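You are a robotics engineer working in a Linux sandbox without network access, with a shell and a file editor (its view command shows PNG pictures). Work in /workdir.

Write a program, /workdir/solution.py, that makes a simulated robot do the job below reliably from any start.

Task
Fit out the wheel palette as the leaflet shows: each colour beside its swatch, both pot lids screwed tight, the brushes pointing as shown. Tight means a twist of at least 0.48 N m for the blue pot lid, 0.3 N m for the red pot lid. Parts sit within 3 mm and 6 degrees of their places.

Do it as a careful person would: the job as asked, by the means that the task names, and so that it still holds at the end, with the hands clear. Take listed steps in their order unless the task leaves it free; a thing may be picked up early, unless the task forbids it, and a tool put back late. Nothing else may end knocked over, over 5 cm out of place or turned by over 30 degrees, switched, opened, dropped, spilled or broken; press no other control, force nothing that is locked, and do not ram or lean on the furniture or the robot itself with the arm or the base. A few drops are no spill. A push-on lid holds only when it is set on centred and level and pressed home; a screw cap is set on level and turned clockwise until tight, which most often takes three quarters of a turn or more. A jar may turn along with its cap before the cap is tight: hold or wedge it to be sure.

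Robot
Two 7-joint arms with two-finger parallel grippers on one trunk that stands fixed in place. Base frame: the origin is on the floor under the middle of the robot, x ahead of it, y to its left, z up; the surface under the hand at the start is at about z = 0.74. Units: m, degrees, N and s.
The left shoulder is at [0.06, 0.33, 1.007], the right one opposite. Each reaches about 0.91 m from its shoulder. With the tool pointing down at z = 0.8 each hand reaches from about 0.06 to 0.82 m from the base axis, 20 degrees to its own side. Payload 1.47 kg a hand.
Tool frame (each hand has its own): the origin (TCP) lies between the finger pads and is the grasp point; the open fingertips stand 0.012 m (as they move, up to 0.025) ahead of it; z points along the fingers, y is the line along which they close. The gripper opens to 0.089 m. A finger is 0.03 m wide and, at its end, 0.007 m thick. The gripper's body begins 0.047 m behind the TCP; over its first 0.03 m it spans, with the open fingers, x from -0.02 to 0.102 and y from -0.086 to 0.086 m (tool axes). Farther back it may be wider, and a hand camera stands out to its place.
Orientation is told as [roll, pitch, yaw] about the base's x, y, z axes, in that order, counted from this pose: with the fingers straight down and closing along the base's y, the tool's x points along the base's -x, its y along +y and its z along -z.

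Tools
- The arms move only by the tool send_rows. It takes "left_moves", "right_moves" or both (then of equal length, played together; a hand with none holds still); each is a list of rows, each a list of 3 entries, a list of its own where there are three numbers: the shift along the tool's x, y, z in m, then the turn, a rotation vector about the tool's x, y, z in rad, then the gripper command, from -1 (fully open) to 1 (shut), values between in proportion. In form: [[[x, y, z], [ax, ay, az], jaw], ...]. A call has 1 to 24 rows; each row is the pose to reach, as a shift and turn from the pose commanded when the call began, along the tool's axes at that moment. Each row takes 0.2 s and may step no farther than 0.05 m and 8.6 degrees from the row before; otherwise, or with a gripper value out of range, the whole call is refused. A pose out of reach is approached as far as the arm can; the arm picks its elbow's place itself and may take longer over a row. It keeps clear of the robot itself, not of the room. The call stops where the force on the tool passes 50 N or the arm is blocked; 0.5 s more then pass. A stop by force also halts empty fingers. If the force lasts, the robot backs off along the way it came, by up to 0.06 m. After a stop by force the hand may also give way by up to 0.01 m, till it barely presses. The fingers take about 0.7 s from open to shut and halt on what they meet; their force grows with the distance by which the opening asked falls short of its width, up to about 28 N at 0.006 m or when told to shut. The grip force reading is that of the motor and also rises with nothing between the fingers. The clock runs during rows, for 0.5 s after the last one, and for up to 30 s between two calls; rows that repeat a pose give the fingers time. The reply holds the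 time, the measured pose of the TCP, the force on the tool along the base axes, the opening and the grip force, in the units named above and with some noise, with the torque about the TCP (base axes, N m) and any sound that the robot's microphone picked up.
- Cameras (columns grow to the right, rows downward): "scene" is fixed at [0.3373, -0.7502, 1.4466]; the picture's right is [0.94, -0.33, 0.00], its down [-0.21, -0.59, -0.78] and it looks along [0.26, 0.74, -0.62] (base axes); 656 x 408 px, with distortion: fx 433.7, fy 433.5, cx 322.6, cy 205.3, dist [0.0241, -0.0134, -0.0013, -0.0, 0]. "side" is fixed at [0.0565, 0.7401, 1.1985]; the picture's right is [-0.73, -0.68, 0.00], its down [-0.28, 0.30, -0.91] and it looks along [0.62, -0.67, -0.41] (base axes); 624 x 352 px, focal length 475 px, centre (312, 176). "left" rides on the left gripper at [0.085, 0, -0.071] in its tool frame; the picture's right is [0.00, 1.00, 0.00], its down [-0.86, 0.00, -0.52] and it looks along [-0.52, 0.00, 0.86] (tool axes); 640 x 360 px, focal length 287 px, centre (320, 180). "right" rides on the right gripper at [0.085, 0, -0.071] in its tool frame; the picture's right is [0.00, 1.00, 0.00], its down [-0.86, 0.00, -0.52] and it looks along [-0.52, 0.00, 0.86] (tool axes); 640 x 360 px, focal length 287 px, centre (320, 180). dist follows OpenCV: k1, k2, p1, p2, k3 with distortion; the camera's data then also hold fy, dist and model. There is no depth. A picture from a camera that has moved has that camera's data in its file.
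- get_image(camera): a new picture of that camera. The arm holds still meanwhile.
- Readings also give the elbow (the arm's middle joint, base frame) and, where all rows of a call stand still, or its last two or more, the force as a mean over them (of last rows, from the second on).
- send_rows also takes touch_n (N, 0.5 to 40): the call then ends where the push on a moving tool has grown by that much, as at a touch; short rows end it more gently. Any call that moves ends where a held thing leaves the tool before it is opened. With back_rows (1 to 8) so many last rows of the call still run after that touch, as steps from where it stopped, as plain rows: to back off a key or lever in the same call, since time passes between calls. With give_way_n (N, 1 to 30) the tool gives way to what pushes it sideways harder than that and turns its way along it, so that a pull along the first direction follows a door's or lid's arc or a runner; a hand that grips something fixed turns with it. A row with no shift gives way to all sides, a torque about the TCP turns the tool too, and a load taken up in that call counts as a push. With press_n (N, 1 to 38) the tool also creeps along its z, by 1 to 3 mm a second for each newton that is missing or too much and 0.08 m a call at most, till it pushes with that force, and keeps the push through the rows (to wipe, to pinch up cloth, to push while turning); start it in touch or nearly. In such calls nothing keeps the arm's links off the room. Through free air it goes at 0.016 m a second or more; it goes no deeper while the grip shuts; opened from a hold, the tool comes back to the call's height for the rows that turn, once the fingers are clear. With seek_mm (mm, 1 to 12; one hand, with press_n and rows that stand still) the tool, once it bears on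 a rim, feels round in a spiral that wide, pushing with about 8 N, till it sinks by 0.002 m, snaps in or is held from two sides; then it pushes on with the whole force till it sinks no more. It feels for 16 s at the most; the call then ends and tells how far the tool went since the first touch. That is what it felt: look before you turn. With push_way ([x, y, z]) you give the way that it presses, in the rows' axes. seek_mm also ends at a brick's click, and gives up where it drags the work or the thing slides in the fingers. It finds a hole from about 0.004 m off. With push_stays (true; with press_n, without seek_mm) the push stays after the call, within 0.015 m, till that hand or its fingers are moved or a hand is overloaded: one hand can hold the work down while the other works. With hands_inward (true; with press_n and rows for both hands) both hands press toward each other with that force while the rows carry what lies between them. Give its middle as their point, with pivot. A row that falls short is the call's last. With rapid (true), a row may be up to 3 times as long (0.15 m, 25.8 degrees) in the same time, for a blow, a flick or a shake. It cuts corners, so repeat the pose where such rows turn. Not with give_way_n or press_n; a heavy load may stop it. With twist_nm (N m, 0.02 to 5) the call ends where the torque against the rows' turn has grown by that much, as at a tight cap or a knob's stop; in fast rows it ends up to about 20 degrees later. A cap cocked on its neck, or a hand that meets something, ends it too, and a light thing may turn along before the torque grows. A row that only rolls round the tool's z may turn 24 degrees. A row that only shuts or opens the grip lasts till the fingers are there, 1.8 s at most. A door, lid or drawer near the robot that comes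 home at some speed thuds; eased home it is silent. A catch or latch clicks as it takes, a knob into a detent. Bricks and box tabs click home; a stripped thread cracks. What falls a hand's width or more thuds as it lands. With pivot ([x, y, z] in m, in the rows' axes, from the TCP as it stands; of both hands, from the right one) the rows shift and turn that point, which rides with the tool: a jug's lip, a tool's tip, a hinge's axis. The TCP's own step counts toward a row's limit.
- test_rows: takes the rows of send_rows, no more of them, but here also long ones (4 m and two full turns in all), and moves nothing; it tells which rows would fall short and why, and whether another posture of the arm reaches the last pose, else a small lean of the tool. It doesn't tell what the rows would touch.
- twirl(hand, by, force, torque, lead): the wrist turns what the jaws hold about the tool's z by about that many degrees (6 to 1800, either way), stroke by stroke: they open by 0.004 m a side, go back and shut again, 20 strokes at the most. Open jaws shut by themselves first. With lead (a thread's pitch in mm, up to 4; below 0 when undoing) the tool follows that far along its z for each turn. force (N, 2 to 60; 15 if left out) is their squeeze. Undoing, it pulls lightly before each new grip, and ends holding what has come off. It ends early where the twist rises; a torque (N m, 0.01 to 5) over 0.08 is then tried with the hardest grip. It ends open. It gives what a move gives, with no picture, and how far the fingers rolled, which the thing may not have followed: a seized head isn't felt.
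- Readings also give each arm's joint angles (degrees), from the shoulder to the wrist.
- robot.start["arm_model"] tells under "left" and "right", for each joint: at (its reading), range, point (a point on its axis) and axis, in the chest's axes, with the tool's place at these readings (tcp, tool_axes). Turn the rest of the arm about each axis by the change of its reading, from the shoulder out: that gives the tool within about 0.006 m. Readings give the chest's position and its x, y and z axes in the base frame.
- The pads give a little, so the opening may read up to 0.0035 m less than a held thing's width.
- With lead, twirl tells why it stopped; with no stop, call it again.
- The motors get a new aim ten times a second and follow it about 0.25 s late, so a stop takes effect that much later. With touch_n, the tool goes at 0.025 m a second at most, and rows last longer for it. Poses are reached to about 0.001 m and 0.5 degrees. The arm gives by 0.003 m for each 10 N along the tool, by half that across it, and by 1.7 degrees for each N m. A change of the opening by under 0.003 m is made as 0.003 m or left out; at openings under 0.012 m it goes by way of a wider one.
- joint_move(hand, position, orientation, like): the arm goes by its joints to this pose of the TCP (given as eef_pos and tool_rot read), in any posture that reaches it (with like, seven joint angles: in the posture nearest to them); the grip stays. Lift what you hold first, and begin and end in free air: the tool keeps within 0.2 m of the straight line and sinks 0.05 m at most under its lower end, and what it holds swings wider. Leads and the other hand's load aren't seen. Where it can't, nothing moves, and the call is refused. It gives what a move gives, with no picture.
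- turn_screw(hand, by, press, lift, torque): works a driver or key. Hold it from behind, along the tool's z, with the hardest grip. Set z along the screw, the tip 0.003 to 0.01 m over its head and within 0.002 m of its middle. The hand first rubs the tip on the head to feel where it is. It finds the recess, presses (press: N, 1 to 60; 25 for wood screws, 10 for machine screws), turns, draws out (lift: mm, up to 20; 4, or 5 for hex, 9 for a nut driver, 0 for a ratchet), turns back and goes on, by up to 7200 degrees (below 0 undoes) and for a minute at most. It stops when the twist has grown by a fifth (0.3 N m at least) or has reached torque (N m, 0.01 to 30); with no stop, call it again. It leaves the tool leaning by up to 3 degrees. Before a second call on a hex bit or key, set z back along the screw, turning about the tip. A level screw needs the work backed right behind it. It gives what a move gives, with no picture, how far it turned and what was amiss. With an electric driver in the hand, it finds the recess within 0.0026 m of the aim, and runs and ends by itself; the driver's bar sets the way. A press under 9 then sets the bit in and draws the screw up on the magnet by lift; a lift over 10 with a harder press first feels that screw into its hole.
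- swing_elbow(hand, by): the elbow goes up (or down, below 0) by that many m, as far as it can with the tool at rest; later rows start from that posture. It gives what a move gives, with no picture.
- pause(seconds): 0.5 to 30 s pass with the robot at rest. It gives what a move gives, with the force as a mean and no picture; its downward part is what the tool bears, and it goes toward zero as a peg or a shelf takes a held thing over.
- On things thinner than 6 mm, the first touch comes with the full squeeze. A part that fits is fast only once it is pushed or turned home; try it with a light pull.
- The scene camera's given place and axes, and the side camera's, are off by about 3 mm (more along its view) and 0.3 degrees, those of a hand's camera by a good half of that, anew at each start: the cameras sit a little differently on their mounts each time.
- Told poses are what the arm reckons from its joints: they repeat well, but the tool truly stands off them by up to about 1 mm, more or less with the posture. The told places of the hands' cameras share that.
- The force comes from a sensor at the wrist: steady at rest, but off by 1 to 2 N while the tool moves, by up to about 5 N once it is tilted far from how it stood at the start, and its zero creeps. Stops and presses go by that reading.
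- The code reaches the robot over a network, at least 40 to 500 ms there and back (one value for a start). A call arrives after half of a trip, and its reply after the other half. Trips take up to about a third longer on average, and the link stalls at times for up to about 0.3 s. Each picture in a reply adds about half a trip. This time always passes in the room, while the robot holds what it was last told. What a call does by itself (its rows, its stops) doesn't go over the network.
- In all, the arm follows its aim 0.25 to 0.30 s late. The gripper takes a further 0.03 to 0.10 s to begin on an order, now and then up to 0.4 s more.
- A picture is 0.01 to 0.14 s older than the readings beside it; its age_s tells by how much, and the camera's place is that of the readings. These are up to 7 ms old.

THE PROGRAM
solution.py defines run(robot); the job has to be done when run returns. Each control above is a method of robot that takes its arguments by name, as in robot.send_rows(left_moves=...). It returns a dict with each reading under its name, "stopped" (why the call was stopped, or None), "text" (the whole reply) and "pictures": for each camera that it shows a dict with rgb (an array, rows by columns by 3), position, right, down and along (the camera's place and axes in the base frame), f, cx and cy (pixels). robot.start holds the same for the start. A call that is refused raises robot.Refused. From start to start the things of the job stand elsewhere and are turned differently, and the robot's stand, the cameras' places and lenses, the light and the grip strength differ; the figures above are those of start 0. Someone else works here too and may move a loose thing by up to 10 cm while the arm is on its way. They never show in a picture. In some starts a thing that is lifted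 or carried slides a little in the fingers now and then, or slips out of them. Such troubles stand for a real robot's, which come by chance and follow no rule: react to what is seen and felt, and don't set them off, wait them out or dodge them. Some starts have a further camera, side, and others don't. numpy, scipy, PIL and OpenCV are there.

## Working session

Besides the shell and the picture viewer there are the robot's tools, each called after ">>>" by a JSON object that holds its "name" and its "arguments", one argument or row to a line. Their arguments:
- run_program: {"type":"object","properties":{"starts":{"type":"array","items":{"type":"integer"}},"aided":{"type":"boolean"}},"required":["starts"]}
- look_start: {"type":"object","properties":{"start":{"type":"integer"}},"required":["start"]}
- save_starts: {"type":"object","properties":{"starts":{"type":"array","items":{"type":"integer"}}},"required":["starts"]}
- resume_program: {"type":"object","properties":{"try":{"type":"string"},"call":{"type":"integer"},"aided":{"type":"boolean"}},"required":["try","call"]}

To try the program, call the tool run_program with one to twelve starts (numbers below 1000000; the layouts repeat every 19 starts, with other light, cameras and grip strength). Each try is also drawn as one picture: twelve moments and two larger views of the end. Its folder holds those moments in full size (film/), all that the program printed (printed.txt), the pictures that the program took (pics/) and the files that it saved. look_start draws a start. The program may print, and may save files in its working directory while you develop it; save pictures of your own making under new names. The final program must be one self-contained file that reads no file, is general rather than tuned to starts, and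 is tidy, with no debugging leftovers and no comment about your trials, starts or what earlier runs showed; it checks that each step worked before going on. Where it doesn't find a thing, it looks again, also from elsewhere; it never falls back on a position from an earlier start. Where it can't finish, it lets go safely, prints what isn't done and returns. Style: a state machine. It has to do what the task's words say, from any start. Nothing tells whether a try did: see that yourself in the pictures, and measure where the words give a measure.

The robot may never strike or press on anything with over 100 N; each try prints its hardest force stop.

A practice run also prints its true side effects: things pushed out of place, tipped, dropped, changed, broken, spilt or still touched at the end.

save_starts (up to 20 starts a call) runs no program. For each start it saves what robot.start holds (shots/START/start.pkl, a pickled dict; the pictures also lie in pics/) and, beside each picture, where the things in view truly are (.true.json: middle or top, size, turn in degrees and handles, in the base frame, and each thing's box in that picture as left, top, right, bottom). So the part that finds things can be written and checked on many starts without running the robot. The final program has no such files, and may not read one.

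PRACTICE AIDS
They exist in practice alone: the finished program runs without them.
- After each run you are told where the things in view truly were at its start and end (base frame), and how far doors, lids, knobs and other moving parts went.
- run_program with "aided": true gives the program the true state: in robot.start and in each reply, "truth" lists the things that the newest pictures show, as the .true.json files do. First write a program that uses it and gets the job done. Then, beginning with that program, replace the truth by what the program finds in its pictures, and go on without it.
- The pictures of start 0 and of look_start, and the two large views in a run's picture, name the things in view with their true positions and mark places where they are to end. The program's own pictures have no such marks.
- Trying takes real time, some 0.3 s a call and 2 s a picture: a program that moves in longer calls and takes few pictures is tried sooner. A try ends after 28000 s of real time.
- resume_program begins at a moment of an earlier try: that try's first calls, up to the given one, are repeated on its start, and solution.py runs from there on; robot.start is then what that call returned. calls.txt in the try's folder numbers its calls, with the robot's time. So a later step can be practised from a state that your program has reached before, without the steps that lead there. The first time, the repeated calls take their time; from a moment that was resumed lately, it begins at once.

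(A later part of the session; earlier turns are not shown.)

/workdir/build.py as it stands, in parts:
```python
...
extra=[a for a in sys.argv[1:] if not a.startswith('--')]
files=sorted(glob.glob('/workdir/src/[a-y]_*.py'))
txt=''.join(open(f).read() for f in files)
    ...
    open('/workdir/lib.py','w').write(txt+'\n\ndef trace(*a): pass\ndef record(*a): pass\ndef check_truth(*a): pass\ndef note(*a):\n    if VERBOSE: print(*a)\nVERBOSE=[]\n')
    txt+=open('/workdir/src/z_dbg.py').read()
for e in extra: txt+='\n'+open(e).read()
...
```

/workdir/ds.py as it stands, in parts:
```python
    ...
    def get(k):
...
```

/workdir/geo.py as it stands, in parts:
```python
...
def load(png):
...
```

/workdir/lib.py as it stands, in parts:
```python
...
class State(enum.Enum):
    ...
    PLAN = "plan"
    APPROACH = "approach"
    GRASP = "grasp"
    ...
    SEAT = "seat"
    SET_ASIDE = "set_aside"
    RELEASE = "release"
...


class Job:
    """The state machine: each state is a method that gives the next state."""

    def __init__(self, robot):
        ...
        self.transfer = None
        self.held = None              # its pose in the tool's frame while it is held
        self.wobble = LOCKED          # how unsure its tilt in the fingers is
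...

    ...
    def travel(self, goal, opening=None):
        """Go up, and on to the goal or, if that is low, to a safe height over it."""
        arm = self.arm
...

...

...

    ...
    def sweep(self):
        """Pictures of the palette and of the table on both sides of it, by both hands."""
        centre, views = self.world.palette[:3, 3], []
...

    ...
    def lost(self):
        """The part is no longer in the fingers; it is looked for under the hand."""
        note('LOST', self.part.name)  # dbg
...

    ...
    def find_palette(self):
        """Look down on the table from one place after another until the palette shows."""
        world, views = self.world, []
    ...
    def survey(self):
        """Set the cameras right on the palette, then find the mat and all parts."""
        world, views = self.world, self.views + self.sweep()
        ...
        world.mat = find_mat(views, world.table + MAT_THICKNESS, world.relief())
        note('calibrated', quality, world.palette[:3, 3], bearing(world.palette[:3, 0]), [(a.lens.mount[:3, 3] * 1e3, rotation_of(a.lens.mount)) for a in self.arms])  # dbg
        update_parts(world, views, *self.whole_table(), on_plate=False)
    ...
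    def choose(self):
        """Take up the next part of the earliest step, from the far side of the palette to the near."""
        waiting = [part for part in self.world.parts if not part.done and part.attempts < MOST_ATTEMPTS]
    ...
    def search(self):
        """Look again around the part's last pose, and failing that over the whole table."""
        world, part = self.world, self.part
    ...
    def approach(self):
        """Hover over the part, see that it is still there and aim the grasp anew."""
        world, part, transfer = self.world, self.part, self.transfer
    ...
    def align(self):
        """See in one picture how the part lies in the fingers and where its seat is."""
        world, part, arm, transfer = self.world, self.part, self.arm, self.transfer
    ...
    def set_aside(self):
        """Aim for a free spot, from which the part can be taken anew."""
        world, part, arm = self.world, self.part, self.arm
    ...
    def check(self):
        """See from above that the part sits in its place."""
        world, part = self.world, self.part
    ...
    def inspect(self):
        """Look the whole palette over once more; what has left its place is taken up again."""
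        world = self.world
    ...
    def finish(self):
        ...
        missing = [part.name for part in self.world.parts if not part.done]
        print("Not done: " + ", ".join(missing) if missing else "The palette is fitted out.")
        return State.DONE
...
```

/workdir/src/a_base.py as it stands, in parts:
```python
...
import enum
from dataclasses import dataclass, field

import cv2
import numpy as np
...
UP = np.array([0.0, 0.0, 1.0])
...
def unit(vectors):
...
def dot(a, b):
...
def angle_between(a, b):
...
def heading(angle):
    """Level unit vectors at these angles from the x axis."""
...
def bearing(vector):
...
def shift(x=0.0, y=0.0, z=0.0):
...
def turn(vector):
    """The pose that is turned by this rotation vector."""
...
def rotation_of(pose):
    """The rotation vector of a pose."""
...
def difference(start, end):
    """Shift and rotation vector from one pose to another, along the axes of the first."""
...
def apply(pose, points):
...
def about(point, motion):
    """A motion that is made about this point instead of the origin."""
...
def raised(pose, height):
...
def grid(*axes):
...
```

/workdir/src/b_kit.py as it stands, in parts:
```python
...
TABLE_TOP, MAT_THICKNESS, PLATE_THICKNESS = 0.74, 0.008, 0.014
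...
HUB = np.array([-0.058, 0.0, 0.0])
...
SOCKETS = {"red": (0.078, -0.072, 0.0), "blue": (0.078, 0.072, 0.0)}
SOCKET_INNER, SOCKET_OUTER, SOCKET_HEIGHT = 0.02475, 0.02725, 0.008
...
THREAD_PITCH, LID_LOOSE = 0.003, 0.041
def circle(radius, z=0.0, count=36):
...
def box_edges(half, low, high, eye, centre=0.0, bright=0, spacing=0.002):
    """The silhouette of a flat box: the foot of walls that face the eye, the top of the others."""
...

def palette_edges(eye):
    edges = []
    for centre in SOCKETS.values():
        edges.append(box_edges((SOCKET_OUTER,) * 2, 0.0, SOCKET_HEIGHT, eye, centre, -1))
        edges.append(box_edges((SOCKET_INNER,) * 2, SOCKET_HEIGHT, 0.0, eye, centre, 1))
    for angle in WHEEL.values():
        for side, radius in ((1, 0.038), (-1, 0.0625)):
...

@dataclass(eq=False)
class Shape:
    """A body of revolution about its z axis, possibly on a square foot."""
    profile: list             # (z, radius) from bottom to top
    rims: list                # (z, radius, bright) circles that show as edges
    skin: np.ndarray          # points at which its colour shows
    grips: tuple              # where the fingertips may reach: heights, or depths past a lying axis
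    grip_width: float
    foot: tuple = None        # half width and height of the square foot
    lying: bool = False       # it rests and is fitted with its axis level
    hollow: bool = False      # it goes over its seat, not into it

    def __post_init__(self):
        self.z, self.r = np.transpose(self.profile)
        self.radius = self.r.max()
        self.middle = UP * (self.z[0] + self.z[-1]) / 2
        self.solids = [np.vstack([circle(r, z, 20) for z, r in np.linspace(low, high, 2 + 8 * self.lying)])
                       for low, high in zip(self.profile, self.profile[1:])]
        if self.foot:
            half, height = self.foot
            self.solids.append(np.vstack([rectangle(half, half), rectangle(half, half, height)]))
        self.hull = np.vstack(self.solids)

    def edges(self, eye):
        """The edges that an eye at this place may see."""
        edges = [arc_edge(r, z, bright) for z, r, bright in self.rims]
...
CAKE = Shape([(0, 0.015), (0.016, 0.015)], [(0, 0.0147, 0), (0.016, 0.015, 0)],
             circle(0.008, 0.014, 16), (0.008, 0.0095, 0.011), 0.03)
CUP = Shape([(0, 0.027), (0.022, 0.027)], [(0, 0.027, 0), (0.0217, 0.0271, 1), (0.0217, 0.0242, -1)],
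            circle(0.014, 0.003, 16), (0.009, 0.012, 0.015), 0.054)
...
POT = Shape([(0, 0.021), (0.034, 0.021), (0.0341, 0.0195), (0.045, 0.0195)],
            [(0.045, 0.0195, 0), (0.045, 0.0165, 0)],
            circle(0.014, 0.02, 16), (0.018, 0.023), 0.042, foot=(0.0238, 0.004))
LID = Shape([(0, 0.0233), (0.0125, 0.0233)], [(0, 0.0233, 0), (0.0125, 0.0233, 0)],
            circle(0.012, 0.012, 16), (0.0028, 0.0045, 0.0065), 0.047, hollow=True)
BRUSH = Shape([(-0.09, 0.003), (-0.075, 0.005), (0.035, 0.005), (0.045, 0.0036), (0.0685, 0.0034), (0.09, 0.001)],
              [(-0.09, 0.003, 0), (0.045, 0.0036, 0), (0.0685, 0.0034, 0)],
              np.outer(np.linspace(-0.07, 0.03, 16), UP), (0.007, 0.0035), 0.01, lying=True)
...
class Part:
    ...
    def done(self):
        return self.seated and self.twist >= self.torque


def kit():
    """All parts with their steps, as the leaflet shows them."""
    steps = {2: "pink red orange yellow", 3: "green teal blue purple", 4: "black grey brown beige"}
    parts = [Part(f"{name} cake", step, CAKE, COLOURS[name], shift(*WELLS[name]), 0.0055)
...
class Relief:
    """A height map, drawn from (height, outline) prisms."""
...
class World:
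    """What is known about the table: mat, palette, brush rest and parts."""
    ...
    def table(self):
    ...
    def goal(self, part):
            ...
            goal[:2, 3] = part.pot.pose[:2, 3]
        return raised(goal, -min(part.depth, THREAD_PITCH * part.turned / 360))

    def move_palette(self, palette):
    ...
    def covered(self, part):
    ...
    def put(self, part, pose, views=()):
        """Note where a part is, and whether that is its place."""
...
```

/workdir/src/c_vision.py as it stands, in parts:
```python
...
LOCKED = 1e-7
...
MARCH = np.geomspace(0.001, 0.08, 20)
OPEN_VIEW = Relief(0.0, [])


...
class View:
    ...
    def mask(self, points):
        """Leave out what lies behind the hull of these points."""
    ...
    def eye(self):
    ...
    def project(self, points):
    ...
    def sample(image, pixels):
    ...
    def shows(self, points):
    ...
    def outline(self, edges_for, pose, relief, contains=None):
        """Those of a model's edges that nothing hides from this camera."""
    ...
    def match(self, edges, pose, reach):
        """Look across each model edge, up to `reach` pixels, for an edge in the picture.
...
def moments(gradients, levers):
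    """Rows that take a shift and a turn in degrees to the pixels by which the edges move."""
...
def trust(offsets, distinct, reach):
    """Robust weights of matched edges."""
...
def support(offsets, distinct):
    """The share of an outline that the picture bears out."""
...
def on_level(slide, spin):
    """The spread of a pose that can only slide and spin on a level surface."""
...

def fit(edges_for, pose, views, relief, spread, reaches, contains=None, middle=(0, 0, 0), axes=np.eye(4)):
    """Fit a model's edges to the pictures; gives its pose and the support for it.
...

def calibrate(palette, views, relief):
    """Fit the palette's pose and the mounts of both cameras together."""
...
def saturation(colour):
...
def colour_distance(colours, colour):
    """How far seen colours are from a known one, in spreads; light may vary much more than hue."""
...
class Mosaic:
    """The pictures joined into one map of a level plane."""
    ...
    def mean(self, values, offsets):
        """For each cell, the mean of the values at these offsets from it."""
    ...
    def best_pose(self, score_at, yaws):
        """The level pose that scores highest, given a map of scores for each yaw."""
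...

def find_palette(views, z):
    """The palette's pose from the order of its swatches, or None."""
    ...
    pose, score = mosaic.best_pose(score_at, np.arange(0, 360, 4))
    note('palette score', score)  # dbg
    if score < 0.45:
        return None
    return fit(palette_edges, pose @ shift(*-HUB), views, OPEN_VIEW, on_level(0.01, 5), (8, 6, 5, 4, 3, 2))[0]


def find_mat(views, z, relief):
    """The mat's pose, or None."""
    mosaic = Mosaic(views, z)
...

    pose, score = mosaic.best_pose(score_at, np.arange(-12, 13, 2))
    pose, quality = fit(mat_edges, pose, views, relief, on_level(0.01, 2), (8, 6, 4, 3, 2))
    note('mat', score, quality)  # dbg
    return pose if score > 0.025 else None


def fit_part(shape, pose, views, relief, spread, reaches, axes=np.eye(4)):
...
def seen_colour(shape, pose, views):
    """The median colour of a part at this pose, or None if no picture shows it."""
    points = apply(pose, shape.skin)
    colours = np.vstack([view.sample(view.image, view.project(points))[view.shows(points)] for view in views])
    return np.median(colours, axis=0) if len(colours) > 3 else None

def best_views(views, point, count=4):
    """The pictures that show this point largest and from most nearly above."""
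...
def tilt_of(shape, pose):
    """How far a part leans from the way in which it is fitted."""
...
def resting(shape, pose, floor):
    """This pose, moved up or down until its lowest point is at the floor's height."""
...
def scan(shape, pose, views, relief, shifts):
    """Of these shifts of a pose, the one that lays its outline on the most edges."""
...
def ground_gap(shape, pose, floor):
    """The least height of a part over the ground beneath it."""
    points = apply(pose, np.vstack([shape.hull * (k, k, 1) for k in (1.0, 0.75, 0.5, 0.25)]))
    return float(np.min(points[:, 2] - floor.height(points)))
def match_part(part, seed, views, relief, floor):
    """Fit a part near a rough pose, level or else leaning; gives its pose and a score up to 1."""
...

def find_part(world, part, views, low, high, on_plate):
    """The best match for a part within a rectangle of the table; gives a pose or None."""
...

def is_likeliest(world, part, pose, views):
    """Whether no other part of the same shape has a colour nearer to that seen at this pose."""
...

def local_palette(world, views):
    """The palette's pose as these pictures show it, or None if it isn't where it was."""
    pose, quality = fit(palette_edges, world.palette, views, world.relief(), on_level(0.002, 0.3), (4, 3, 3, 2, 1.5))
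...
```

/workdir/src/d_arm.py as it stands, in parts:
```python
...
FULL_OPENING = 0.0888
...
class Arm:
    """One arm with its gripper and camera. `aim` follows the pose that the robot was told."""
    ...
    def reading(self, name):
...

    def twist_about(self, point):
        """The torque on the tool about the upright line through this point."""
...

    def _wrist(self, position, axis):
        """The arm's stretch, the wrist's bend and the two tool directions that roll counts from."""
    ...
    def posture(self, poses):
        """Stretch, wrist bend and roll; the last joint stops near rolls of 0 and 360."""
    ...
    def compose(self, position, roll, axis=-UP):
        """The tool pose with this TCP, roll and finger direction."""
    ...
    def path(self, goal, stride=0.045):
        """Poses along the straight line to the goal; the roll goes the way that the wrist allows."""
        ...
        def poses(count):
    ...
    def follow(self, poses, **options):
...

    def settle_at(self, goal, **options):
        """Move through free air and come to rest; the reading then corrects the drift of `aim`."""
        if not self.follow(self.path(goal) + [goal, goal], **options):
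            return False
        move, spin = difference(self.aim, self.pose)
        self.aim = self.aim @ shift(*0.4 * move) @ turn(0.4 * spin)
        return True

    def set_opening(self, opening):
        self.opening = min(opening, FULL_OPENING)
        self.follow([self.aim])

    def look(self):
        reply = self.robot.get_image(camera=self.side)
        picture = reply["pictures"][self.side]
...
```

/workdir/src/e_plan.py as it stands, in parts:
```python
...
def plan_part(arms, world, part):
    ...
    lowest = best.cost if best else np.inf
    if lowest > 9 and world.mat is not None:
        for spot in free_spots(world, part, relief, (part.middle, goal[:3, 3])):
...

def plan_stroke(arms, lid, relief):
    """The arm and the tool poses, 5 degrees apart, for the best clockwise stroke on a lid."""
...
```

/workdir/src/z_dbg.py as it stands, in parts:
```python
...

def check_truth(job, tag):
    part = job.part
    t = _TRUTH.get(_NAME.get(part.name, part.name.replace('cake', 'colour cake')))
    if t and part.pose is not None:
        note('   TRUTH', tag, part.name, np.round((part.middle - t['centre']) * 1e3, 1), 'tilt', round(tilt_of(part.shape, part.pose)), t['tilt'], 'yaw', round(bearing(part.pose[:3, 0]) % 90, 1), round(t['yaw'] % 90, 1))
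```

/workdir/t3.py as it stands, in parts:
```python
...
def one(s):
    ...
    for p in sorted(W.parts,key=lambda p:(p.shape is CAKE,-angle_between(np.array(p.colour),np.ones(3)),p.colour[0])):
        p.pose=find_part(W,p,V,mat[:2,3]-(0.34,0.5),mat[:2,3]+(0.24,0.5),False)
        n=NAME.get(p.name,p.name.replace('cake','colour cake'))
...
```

View /workdir/v/a.png

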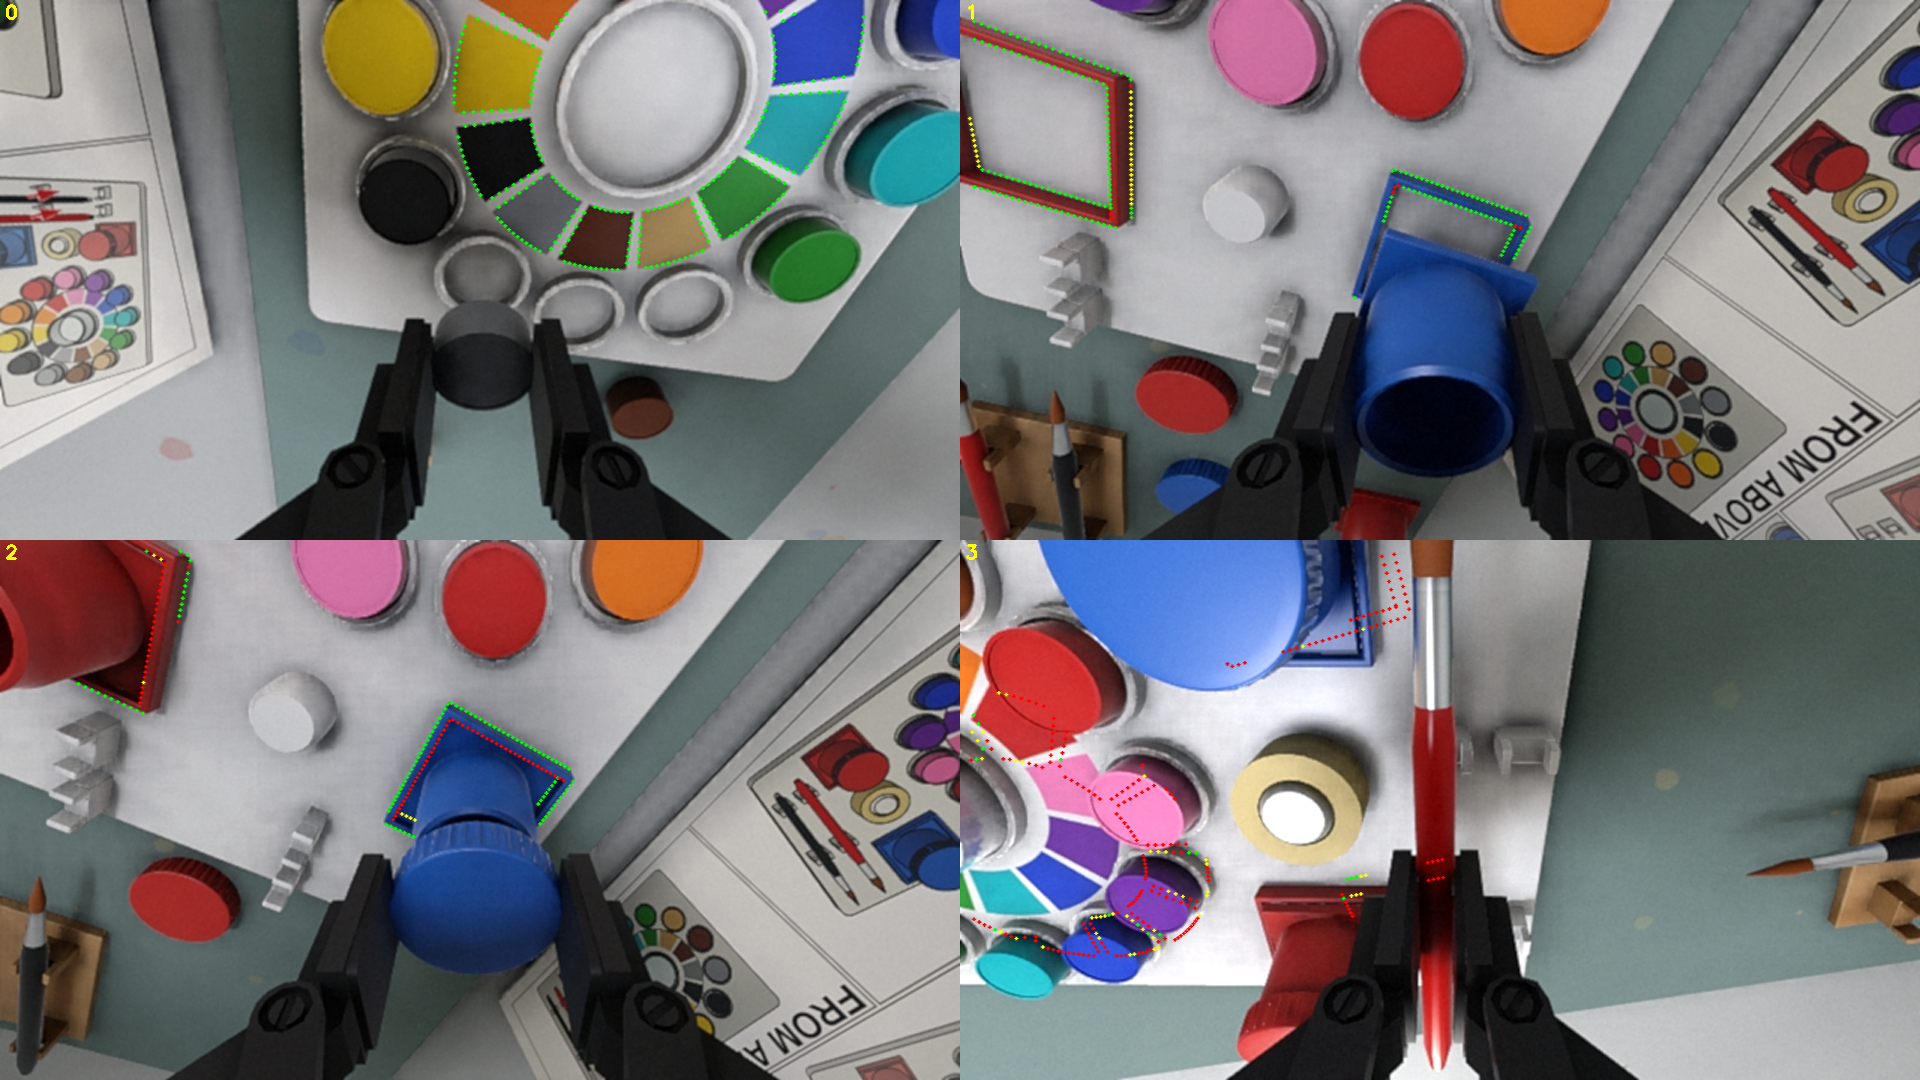

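```bash
cd /workdir && cat > ed.py <<'E'
def sub(path, old, new, count=1):
    s=open(path).read()
    assert s.count(old)>=1, (path, old)
    assert count!=1 or s.count(old)==1, (path, old, s.count(old))
    open(path,'w').write(s.replace(old,new))
def between(path, start, end, new):
    s=open(path).read()
    a=s.index(start); b=s.index(end,a) if end else len(s)
    open(path,'w').write(s[:a]+new+s[b:])
A,B,C,D,P,F=['/workdir/src/'+n for n in ('a_base.py','b_kit.py','c_vision.py','d_arm.py','e_plan.py','f_job.py')]
E
python - <<'E'
from ed import *
sub(B,'''def palette_edges(eye):
    edges = []
    for centre in SOCKETS.values():
        edges.append(box_edges((SOCKET_OUTER,) * 2, 0.0, SOCKET_HEIGHT, eye, centre, -1))
        edges.append(box_edges((SOCKET_INNER,) * 2, SOCKET_HEIGHT, 0.0, eye, centre, 1))
''','''def palette_edges(eye, empty_sockets=()):
    edges = [box_edges((SOCKET_OUTER,) * 2, 0.0, SOCKET_HEIGHT, eye, centre, -1) for centre in SOCKETS.values()]
    edges += [box_edges((SOCKET_INNER,) * 2, SOCKET_HEIGHT, 0.0, eye, centre, 1) for centre in empty_sockets]
''')
between(C,'def fit(edges_for','def calibrate','''def fit(edges_for, pose, views, relief, spread, reaches, contains=None, middle=(0, 0, 0), axes=np.eye(4), focus=np.inf):
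    """Fit a model's edges to the pictures; gives its pose and the support for it.

    `spread` is how far the pose may be off, as shifts along and turns about `axes`.
    Edges count less where they lie farther than `focus` from the point `middle`.
    """
    anchor = shift(*apply(pose, middle))
    anchor[:3, :3] = axes[:3, :3]
    relative, change = np.linalg.inv(anchor) @ pose, np.zeros(6)
    stiffness = np.diag(np.asarray(spread, float) ** -2.0)
    for count, reach in enumerate(reaches):
        if count % 3 == 0:
            outlines = [(view, view.outline(edges_for, pose, relief, contains)) for view in views]
            outlines = [(view, edges) for view, edges in outlines if len(edges) > 8]
        if not outlines:
            return pose, 0.0
        matches = [view.match(edges, pose, reach) for view, edges in outlines]
        points, gradients, offsets, distinct = map(np.concatenate, zip(*matches))
        levers = points - apply(pose, middle)
        rows = moments(gradients @ axes[:3, :3], levers @ axes[:3, :3])
        nearness = 1 / (1 + dot(levers, levers) / focus ** 2)
        step = np.zeros(6)
        for _ in range(3):
            weighted = rows.T * nearness * trust(offsets - rows @ step, distinct, reach)
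            step = np.linalg.solve(weighted @ rows + stiffness, weighted @ offsets - stiffness @ change)
        change += step
        pose = anchor @ shift(*change[:3]) @ turn(change[3:]) @ relative
    return pose, support(offsets - rows @ step, distinct)


''')
sub(C,'''    note('palette score', score)  # dbg
    if score < 0.45:
        return None
    return fit(palette_edges, pose @ shift(*-HUB), views, OPEN_VIEW, on_level(0.01, 5), (8, 6, 5, 4, 3, 2))[0]
''','''    pose, quality = fit(palette_edges, pose @ shift(*-HUB), views, OPEN_VIEW, on_level(0.01, 5), (8, 6, 5, 4, 3, 2))
    note('palette score', round(score, 2), round(quality, 2))  # dbg
    return pose if score > 0.55 or (score > 0.3 and quality > 0.3) else None
''')
sub(C,'''    """The mat's pose, or None."""''','''    """The mat's pose, from its green against the table."""''')
sub(C,'''    pose, score = mosaic.best_pose(score_at, np.arange(-12, 13, 2))
    pose, quality = fit(mat_edges, pose, views, relief, on_level(0.01, 2), (8, 6, 4, 3, 2))
    note('mat', score, quality)  # dbg
    return pose if score > 0.025 else None
''','''    pose = mosaic.best_pose(score_at, np.arange(-12, 13, 2))[0]
    return fit(mat_edges, pose, views, relief, on_level(0.01, 2), (8, 6, 4, 3, 2))[0]
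''')
sub(C,'''    colours = np.vstack([view.sample(view.image, view.project(points))[view.shows(points)] for view in views])
''','''    colours = [colour for view in views for colour in view.sample(view.image, view.project(points))[view.shows(points)]]
''')
sub(C,'for k in (1.0, 0.75, 0.5, 0.25)]))','for k in (0.9, 0.65)]))')
between(C,'def find_part(','def is_likeliest','''def find_part(world, part, views, low, high, on_plate, least):
    """The best match for a part within a rectangle of the table, if it scores this much; else None."""
    shape, relief, floor = part.shape, world.relief(without=part), world.relief(bare=True)
    height = {CUP: 0.028, BRUSH: 0.032, POT: 0.024}.get(shape, 0.019)
    levels = [(height, 0.016)]      # of the part's top and, at most, of the ground there
    if on_plate:
        levels += [(height + PLATE_THICKNESS, 0.045), (height, 0.045), (0.011, 0.045)][:1 + 2 * shape.lying]
    found, score = None, least
    for top, highest in levels:
        mosaic = Mosaic(views, world.table + top, low, high)
        margin = 0.0 if shape.lying else 0.008
        ground = floor.height(mosaic.points, margin)
        allowed = (relief.height(mosaic.points, margin) <= ground) & (ground < world.table + highest + 0.03 * shape.lying)
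        for seed in (bar_seeds if shape.lying else round_seeds)(part, mosaic, allowed):
            pose, quality = match_part(part, seed, views, relief, floor)
            note('   seed', part.name, np.round(seed[:3, 3], 3), np.round(pose[:3, 3], 4), round(tilt_of(shape, pose)), round(quality, 2))  # dbg
            if quality > score and is_likeliest(world, part, pose, views):
                found, score = pose, quality
            if score > 0.55 and not shape.lying:
                break
        if score > 0.55:
            break
    part.score = score  # dbg
    return found


''')
between(C,'\ndef local_palette',None,'''def track_palette(world, views, place=(0, 0, 0), focus=np.inf):
    """Bring the palette's pose up to date, best near a place on it; False if it isn't thereabouts."""
    empty = [part.place[:3, 3] for part in world.parts if part.shape is POT and not part.seated]
    edges_for, relief, best, score = partial(palette_edges, empty_sockets=empty), world.relief(), None, 0.35
    for spread, reaches in ((on_level(0.002, 0.3), ()), (on_level(0.01, 3), (14, 12, 10, 8, 6, 5))):
        pose, quality = fit(edges_for, world.palette, views, relief, spread, reaches + FINE, middle=place, focus=focus)
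        note('   palette', round(quality, 2), np.round((apply(pose, place) - apply(world.palette, place))[:2] * 1e3, 1), round(bearing(pose[:3, 0]) - bearing(world.palette[:3, 0]), 2))  # dbg
        if quality > score:
            best, score = pose, quality + 0.1
        if quality > 0.55:
            break
    if best is not None:
        world.move_palette(best)
    return best is not None


def sight(world, part, pose, views):
    """The part's pose if these pictures show it within 3 mm of this one; else None."""
    shape = part.shape
    spread = on_level(0.002, 3 if shape.foot or shape.lying else LOCKED)
    fitted, quality = fit_part(shape, pose, views, world.relief(without=part), spread, FINE)
    colour = seen_colour(shape, fitted, views)
    offset = np.linalg.norm(apply(fitted, shape.middle) - apply(pose, shape.middle))
    note('   sight', part.name, round(quality, 2), np.round((apply(fitted, shape.middle) - apply(pose, shape.middle))[:2] * 1e3, 1), colour if colour is None else round(float(colour_distance(colour, part.colour)), 1))  # dbg
    alike = colour is not None and colour_distance(colour, part.colour) < 3.5
    return fitted if alike and quality > 0.33 and offset < 0.003 else None


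def update_parts(world, views, low, high, on_plate):
    """Within a rectangle of the table, look for the parts that are unknown or have left their poses.

    A part that was seated counts as seated until it is seen elsewhere.
    """
    def in_doubt(part):
        if part.pose is None:
            return True
        inside = np.all((low < part.middle[:2]) & (part.middle[:2] < high)) and not world.covered(part)
        showing = best_views(views, part.middle, 2)
        return bool(inside and showing) and sight(world, part, part.pose, showing) is None

    doubtful = [part for part in world.parts if in_doubt(part)]
    for part in doubtful:
        if not part.seated:
            part.pose = None
    for part in sorted(doubtful, key=lambda part: (part.shape is CAKE, -saturation(part.colour), part.colour[0])):
        pose = find_part(world, part, views, low, high, on_plate, 0.5 if part.seated else 0.4)
        if pose is not None:
            world.put(part, pose, best_views(views, apply(pose, part.shape.middle)))
        note('   found', part.name, None if pose is None else (np.round(part.middle, 4), round(tilt_of(part.shape, pose)), round(part.score, 2), int(part.seated)))  # dbg


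def fit_held(shape, expected, view, wobble):
    """The pose of a part in the fingers, which may have let it slide or turn between them."""
    across = unit(view.tool[:3, 1] * (1, 1, 0))
    axes = np.eye(4)
    axes[:3, :3] = np.column_stack([np.cross(across, UP), across, UP])
    spin, middle = 3 if shape.foot else LOCKED, apply(expected, shape.middle)
    kept = fit_part(shape, expected, [view], OPEN_VIEW, (0.002, 0.0002, 0.0002, LOCKED, wobble, spin), FINE, axes)
    if shape.lying:     # seen from its end, it shows neither its height nor its lean
        return kept[0]
    slides = grid(np.arange(-0.012, 0.0125, 0.001), [0.0], np.arange(-0.012, 0.0045, 0.001)) @ axes[:3, :3].T
    starts = [scan(shape, about(middle, turn(across * lean)) @ expected, [view], OPEN_VIEW, slides) for lean in (-12, 0, 12)]
    slid = max((fit_part(shape, start, [view], OPEN_VIEW, (0.004, 0.0002, 0.004, LOCKED, 8, spin), FINE, axes)
                for start in starts), key=lambda result: result[1])
    note('   held', *[(round(q, 2), np.round((apply(p, shape.middle) - middle) @ axes[:3, :3] * 1e3, 1), np.round(rotation_of(p @ np.linalg.inv(expected)) @ axes[:3, :3], 1)[1:]) for p, q in (kept, slid)])  # dbg
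    return slid[0] if slid[1] > kept[1] + 0.13 else kept[0]
''')
sub(C,'OPEN_VIEW = Relief(0.0, [])','OPEN_VIEW = Relief(0.0, [])\nFINE = (4, 3, 3, 2, 1.5)      # how far the rounds of a fine fit look for edges, in pixels')
sub(A,'from dataclasses import dataclass, field\n','from dataclasses import dataclass, field\nfrom functools import partial\n')

between(D,'    def settle_at','    def set_opening','''    def settle_at(self, goal, **options):
        """Move through free air and come to rest; the reading then corrects the drift of `aim`."""
        for _ in range(3):
            self.follow(self.path(goal) + [goal, goal], **options)
            if self.reply["stopped"]:
                return False
            move, spin = difference(goal, self.pose)
            if np.linalg.norm(move) < 0.002 and np.linalg.norm(spin) < 1.5:
                self.aim = goal @ shift(*0.4 * move) @ turn(0.4 * spin)
                return True
            self.aim = self.pose
        return False

''')
between(D,'    def twist_about','    def _wrist','''    def load(self, point):
        """The force on the tool and its torque about this point."""
        force = self.reading("ft_force")
        return np.array([force, self.reading("moment") + np.cross(self.reading("eef_pos") - point, force)])

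''')
sub(P,"    if lowest > 9 and world.mat is not None:","    if lowest > 9:")
between(P,'def plan_stroke',None,'''@dataclass
class Stroke:
    """One arm's way of turning a lid clockwise."""
    arm: Arm
    start: np.ndarray         # the tool's pose in the lid's frame
    span: float

    def pose(self, lid_pose, angle):
        return lid_pose @ turn(-UP * angle) @ self.start


def plan_stroke(arms, lid, relief):
    """The best stroke on a lid, or None."""
    grasps, grasp_costs = grasps_of(lid.shape)
    starts = spins_of(lid.shape)[None, ::-1] @ grasps[:, None]
    best, lowest = None, np.inf
    for arm in arms:
        costs = pose_costs(arm, lid.shape, lid.pose @ starts, relief, True) + grasp_costs[:, None]
        costs[abs(arm.posture(lid.pose @ starts)[2] - 180) > 150] = np.inf
        for steps in (24, 18, 12, 8):
            worst = np.max([np.roll(costs, -k, axis=1) for k in range(steps + 1)], axis=0) + 48 / steps
            if worst.min() < lowest:
                best, lowest = Stroke(arm, starts.reshape(-1, 4, 4)[worst.argmin()], 5 * steps), worst.min()
    return best
''')
E
cat > src/f_job.py <<'E'


# ---------------------------------------------------------------------------- the job

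TOUCH, LIGHT_TOUCH = 5.0, 3.0   # N, at which a descent ends
MOST_ATTEMPTS = 12              # for each part
NUDGE = 0.0008                  # how far a part that bears on a rim is moved before the next descent
NUDGE_TURNS = (0.0, 0.0, 0.0, 1.2, -1.2)
THREAD_FRICTION = 0.04          # N m of the twist that don't tighten a lid
TWIST_MARGIN = 0.09             # N m over the least twist that counts as tight
BEARING_TWIST = 0.1             # N m, from which a lid counts as bearing on its pot
LONGEST_TURN = 840.0            # a lid that is still loose after this hasn't caught its thread


class State(enum.Enum):
    FIND_PALETTE = "find_palette"
    SURVEY = "survey"
    CHOOSE = "choose"
    SEARCH = "search"
    PLAN = "plan"
    APPROACH = "approach"
    GRASP = "grasp"
    CARRY = "carry"
    ALIGN = "align"
    SEAT = "seat"
    SET_ASIDE = "set_aside"
    RELEASE = "release"
    CHECK = "check"
    REACH_LID = "reach_lid"
    TURN_LID = "turn_lid"
    INSPECT = "inspect"
    FINISH = "finish"
    DONE = "done"


class Job:
    """The state machine: each state is a method that gives the next state."""

    def __init__(self, robot):
        self.arms = Arm(robot, "left"), Arm(robot, "right")
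        self.arm = self.arms[0]       # the arm at work; the other one is parked
        self.world = World()
        self.part = None              # the part in work
        self.transfer = self.stroke = None
        self.held = None              # the part's pose in the tool's frame while it is held
        self.wobble = LOCKED          # how unsure its tilt in the fingers is
        self.views = []
        self.inspections = 0

    # Motions

    def travel(self, goal, opening=None):
        """Go up, and on to the goal or, if that is low, to a safe height over it."""
        arm = self.arm
        relief = self.world.relief()
        points = [gripper_points(width, 0.0) for width in (arm.width, opening or arm.width)]
        if self.held is not None:
            points.append(apply(self.held, self.part.shape.hull))

        def lift(poses):
            return lift_for(poses, np.vstack(points), relief, self.world.table)

        end = raised(goal, lift([goal]))
        if not np.allclose(arm.aim[:2], goal[:2], atol=0.003):
            if lift([arm.aim]) > 0.001 and not arm.move(raised(arm.aim, lift([arm.aim]))):
                return False
            arm.opening = opening or arm.opening
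            extra = lift(arm.path(end, 0.012))
            if extra > 0.002 and not (arm.move(raised(arm.aim, extra)) and arm.move(raised(end, extra))):
                return False
        arrived = arm.settle_at(end)
        if opening and opening != arm.opening:
            arm.set_opening(opening)
        return arrived

    def park(self):
        for _ in range(3):
            if self.travel(self.arm.compose((0.3, 0.6 * self.arm.sign, 1.0), 45)):
                break

    def use(self, arm):
        if arm is not self.arm:
            self.park()
            self.arm = arm

    def look_from(self, pose):
        self.travel(pose, FULL_OPENING if self.held is None else None)
        return self.arm.look()

    def look_around(self, point, rolls, height):
        point = np.append(point[:2], self.world.table + MAT_THICKNESS)
        return [self.look_from(self.arm.viewpoint(point, roll, self.world.table + height)) for roll in rolls]

    def sweep(self):
        """Pictures of the palette and of the table on both sides of it, by both hands."""
        centre, views = self.world.palette[:3, 3], []
        for arm in sorted(self.arms, key=lambda arm: arm is not self.arm):
            self.use(arm)
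            views += self.look_around(centre, (250, 140, 35), 0.155)
            for ahead, aside, roll in ((-0.18, 0.2, 50), (-0.15, 0.4, 50), (0.04, 0.38, 90), (0.04, 0.24, 90)):
                views += self.look_around(centre + (ahead, arm.sign * aside, 0.0), (roll,), 0.22)
        return views

    def feel_rim(self, point):
        """Press a little on the part; gives the level way from this point to where it bears."""
        arm = self.arm
        arm.follow([arm.aim] * 3)
        before = arm.load(point)
        arm.follow([raised(arm.aim, -0.0013)] * 4)
        force, torque = arm.load(point) - before
        note('   rim', np.round(force, 1), np.round(np.cross(force, torque) / dot(force, force) * 1e3))  # dbg
        return np.cross(force, torque) * (1, 1, 0) / max(dot(force, force), 4.0)

    # Tests

    def whole_table(self):
        centre = self.world.mat[:2, 3]
        return centre - (0.36, 0.52), centre + (0.24, 0.52)

    def holds(self):
        return abs(self.arm.width - self.part.shape.grip_width) < 0.004

    def height_over(self, pose):
        return self.arm.pose[2, 3] - pose[2, 3]

    def palette_gone(self, views):
        wheel = apply(self.world.palette, HUB + circle(0.05, count=12))
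        showing = [view for view in views if view.shows(wheel).mean() > 0.7]
        return bool(showing) and not track_palette(self.world, showing)

    def lost(self):
        """The part is no longer in the fingers; it is looked for under the hand."""
        note('LOST', self.part.name)  # dbg
        self.part.pose, self.held = self.arm.pose @ self.held, None
        self.arm.set_opening(self.part.shape.grip_width + PLACE_PLAY)
        return State.SEARCH

    # States

    def find_palette(self):
        """Look down on the table from one place after another until the palette shows."""
        world, views = self.world, []
        for arm in self.arms[::-1] if self.held is None else (self.arm,):
            self.use(arm)
            for x, y, roll in ((0.46, 0.08, 35), (0.52, -0.05, 80), (0.5, 0.25, 60), (0.38, 0.05, 80)):
                views.append(self.look_from(arm.compose((x, arm.sign * y, world.table + 0.23), roll)))
                pose = find_palette(views, world.table + MAT_THICKNESS + PLATE_THICKNESS)
                if pose is not None:
                    world.move_palette(pose)
                    self.views = views
                    return State.SURVEY if world.mat is None else State.CHOOSE if self.held is None else State.CARRY
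        return State.FINISH

    def survey(self):
        """Set the cameras right on the palette, then find the mat and all parts."""
        world, views = self.world, self.views + self.sweep()
        world.palette, quality = calibrate(world.palette, views, world.relief())
        world.mat = find_mat(views, world.table + MAT_THICKNESS, world.relief())
        note('calibrated', round(quality, 2), np.round(world.palette[:3, 3], 4), round(bearing(world.palette[:3, 0]), 2))  # dbg
        update_parts(world, views, *self.whole_table(), on_plate=False)
        return State.CHOOSE

    def choose(self):
        """Take up the next part of the earliest step, from the far side of the palette to the near."""
        waiting = [part for part in self.world.parts
                   if not part.done and part.attempts < MOST_ATTEMPTS and (part.pot is None or part.pot.done)]
        if not waiting:
            return State.INSPECT
        self.part = part = min(waiting, key=lambda part: (part.step, part.attempts // 6, -self.world.goal(part)[0, 3]))
        part.attempts += 1
        return State.SEARCH if part.pose is None else State.REACH_LID if part.seated else State.PLAN

    def search(self):
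        """Look again around the part's last pose, and failing that over the whole table."""
        world, part = self.world, self.part
        if part.pose is not None:
            centre = part.middle
            views = self.look_around(centre, (50, 150), 0.18)
            if not part.seated:
                part.pose = None
            if self.palette_gone(views):
                return State.FIND_PALETTE
            update_parts(world, views, centre[:2] - 0.17, centre[:2] + 0.17, on_plate=True)
        if part.pose is None:
            views = self.sweep()
            if self.palette_gone(views):
                return State.FIND_PALETTE
            update_parts(world, views, *self.whole_table(), on_plate=True)
        if part.pose is None:
            part.attempts += MOST_ATTEMPTS // 3
        return State.CHOOSE

    def plan(self):
        self.transfer = plan_part(sorted(self.arms, key=lambda arm: arm is not self.arm), self.world, self.part)
        return State.APPROACH if self.transfer else State.SEARCH

    def approach(self):
        """Hover over the part, see that it is still there and aim the grasp anew."""
        world, part, transfer = self.world, self.part, self.transfer
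        self.use(transfer.arm)
        self.travel(transfer.pick, part.shape.grip_width + PICK_PLAY)
        view, relief = self.arm.look(), world.relief(without=part)
        pose = sight(world, part, part.pose, [view])
        if pose is None:
            return State.SEARCH
        views = [view] + part.views[:3]
        part.pose, part.views = match_part(part, pose, views, relief, world.relief(bare=True))[0], views
        check_truth(self, 'sighted')  # dbg
        self.transfer = plan_transfer([self.arm], part.shape, part.pose, transfer.goal, relief)
        if self.transfer is None:
            return State.CHOOSE
        self.transfer.final = transfer.final
        note('   plan', self.arm.side, int(transfer.final), round(self.transfer.cost, 1), [round(angle_between(p[:3, 2], -UP)) for p in (self.transfer.pick, self.transfer.place)])  # dbg
        return State.GRASP

    def grasp(self):
        arm, part, pick = self.arm, self.part, self.transfer.pick
        if not self.travel(pick, part.shape.grip_width + PICK_PLAY):
            return State.CHOOSE
        arm.move(pick, 0.02, touch_n=TOUCH)
        if self.height_over(pick) > 0.002:
            return State.SEARCH
        arm.set_opening(0.0)
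        if not self.holds():
            arm.set_opening(part.shape.grip_width + PICK_PLAY)
            return State.SEARCH
        lag = (arm.pose - pick)[:3, 3]
        self.held = np.linalg.inv(shift(*lag - pick[:3, 1] * dot(lag, pick[:3, 1])) @ pick) @ part.pose
        self.wobble = 3.0 if tilt_of(part.shape, part.pose) > 3 else LOCKED
        self.world.put(part, None)
        return State.CARRY

    def carry(self):
        arrived = self.travel(self.transfer.place)
        if not self.holds():
            return self.lost()
        return State.ALIGN if arrived else State.SET_ASIDE

    def align(self):
        """See in one picture how the part lies in the fingers and where its seat is."""
        world, part, arm, transfer = self.world, self.part, self.arm, self.transfer
        view = arm.look()
        pose = fit_held(part.shape, view.tool @ self.held, view, self.wobble)
        self.held = np.linalg.inv(view.tool) @ pose
        check_truth(self, 'held', pose)  # dbg
        if transfer.final:
            for solid in part.shape.solids:
                view.mask(apply(pose, solid))
            if not track_palette(world, [view], part.place[:3, 3] * (1, 1, 0), 0.06):
                part.attempts += 1
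                return State.FIND_PALETTE if part.attempts < MOST_ATTEMPTS else State.SET_ASIDE
            transfer.goal = world.goal(part)
        place = place_for(arm, part.shape, self.held, transfer.goal, world.relief())
        if place is None:
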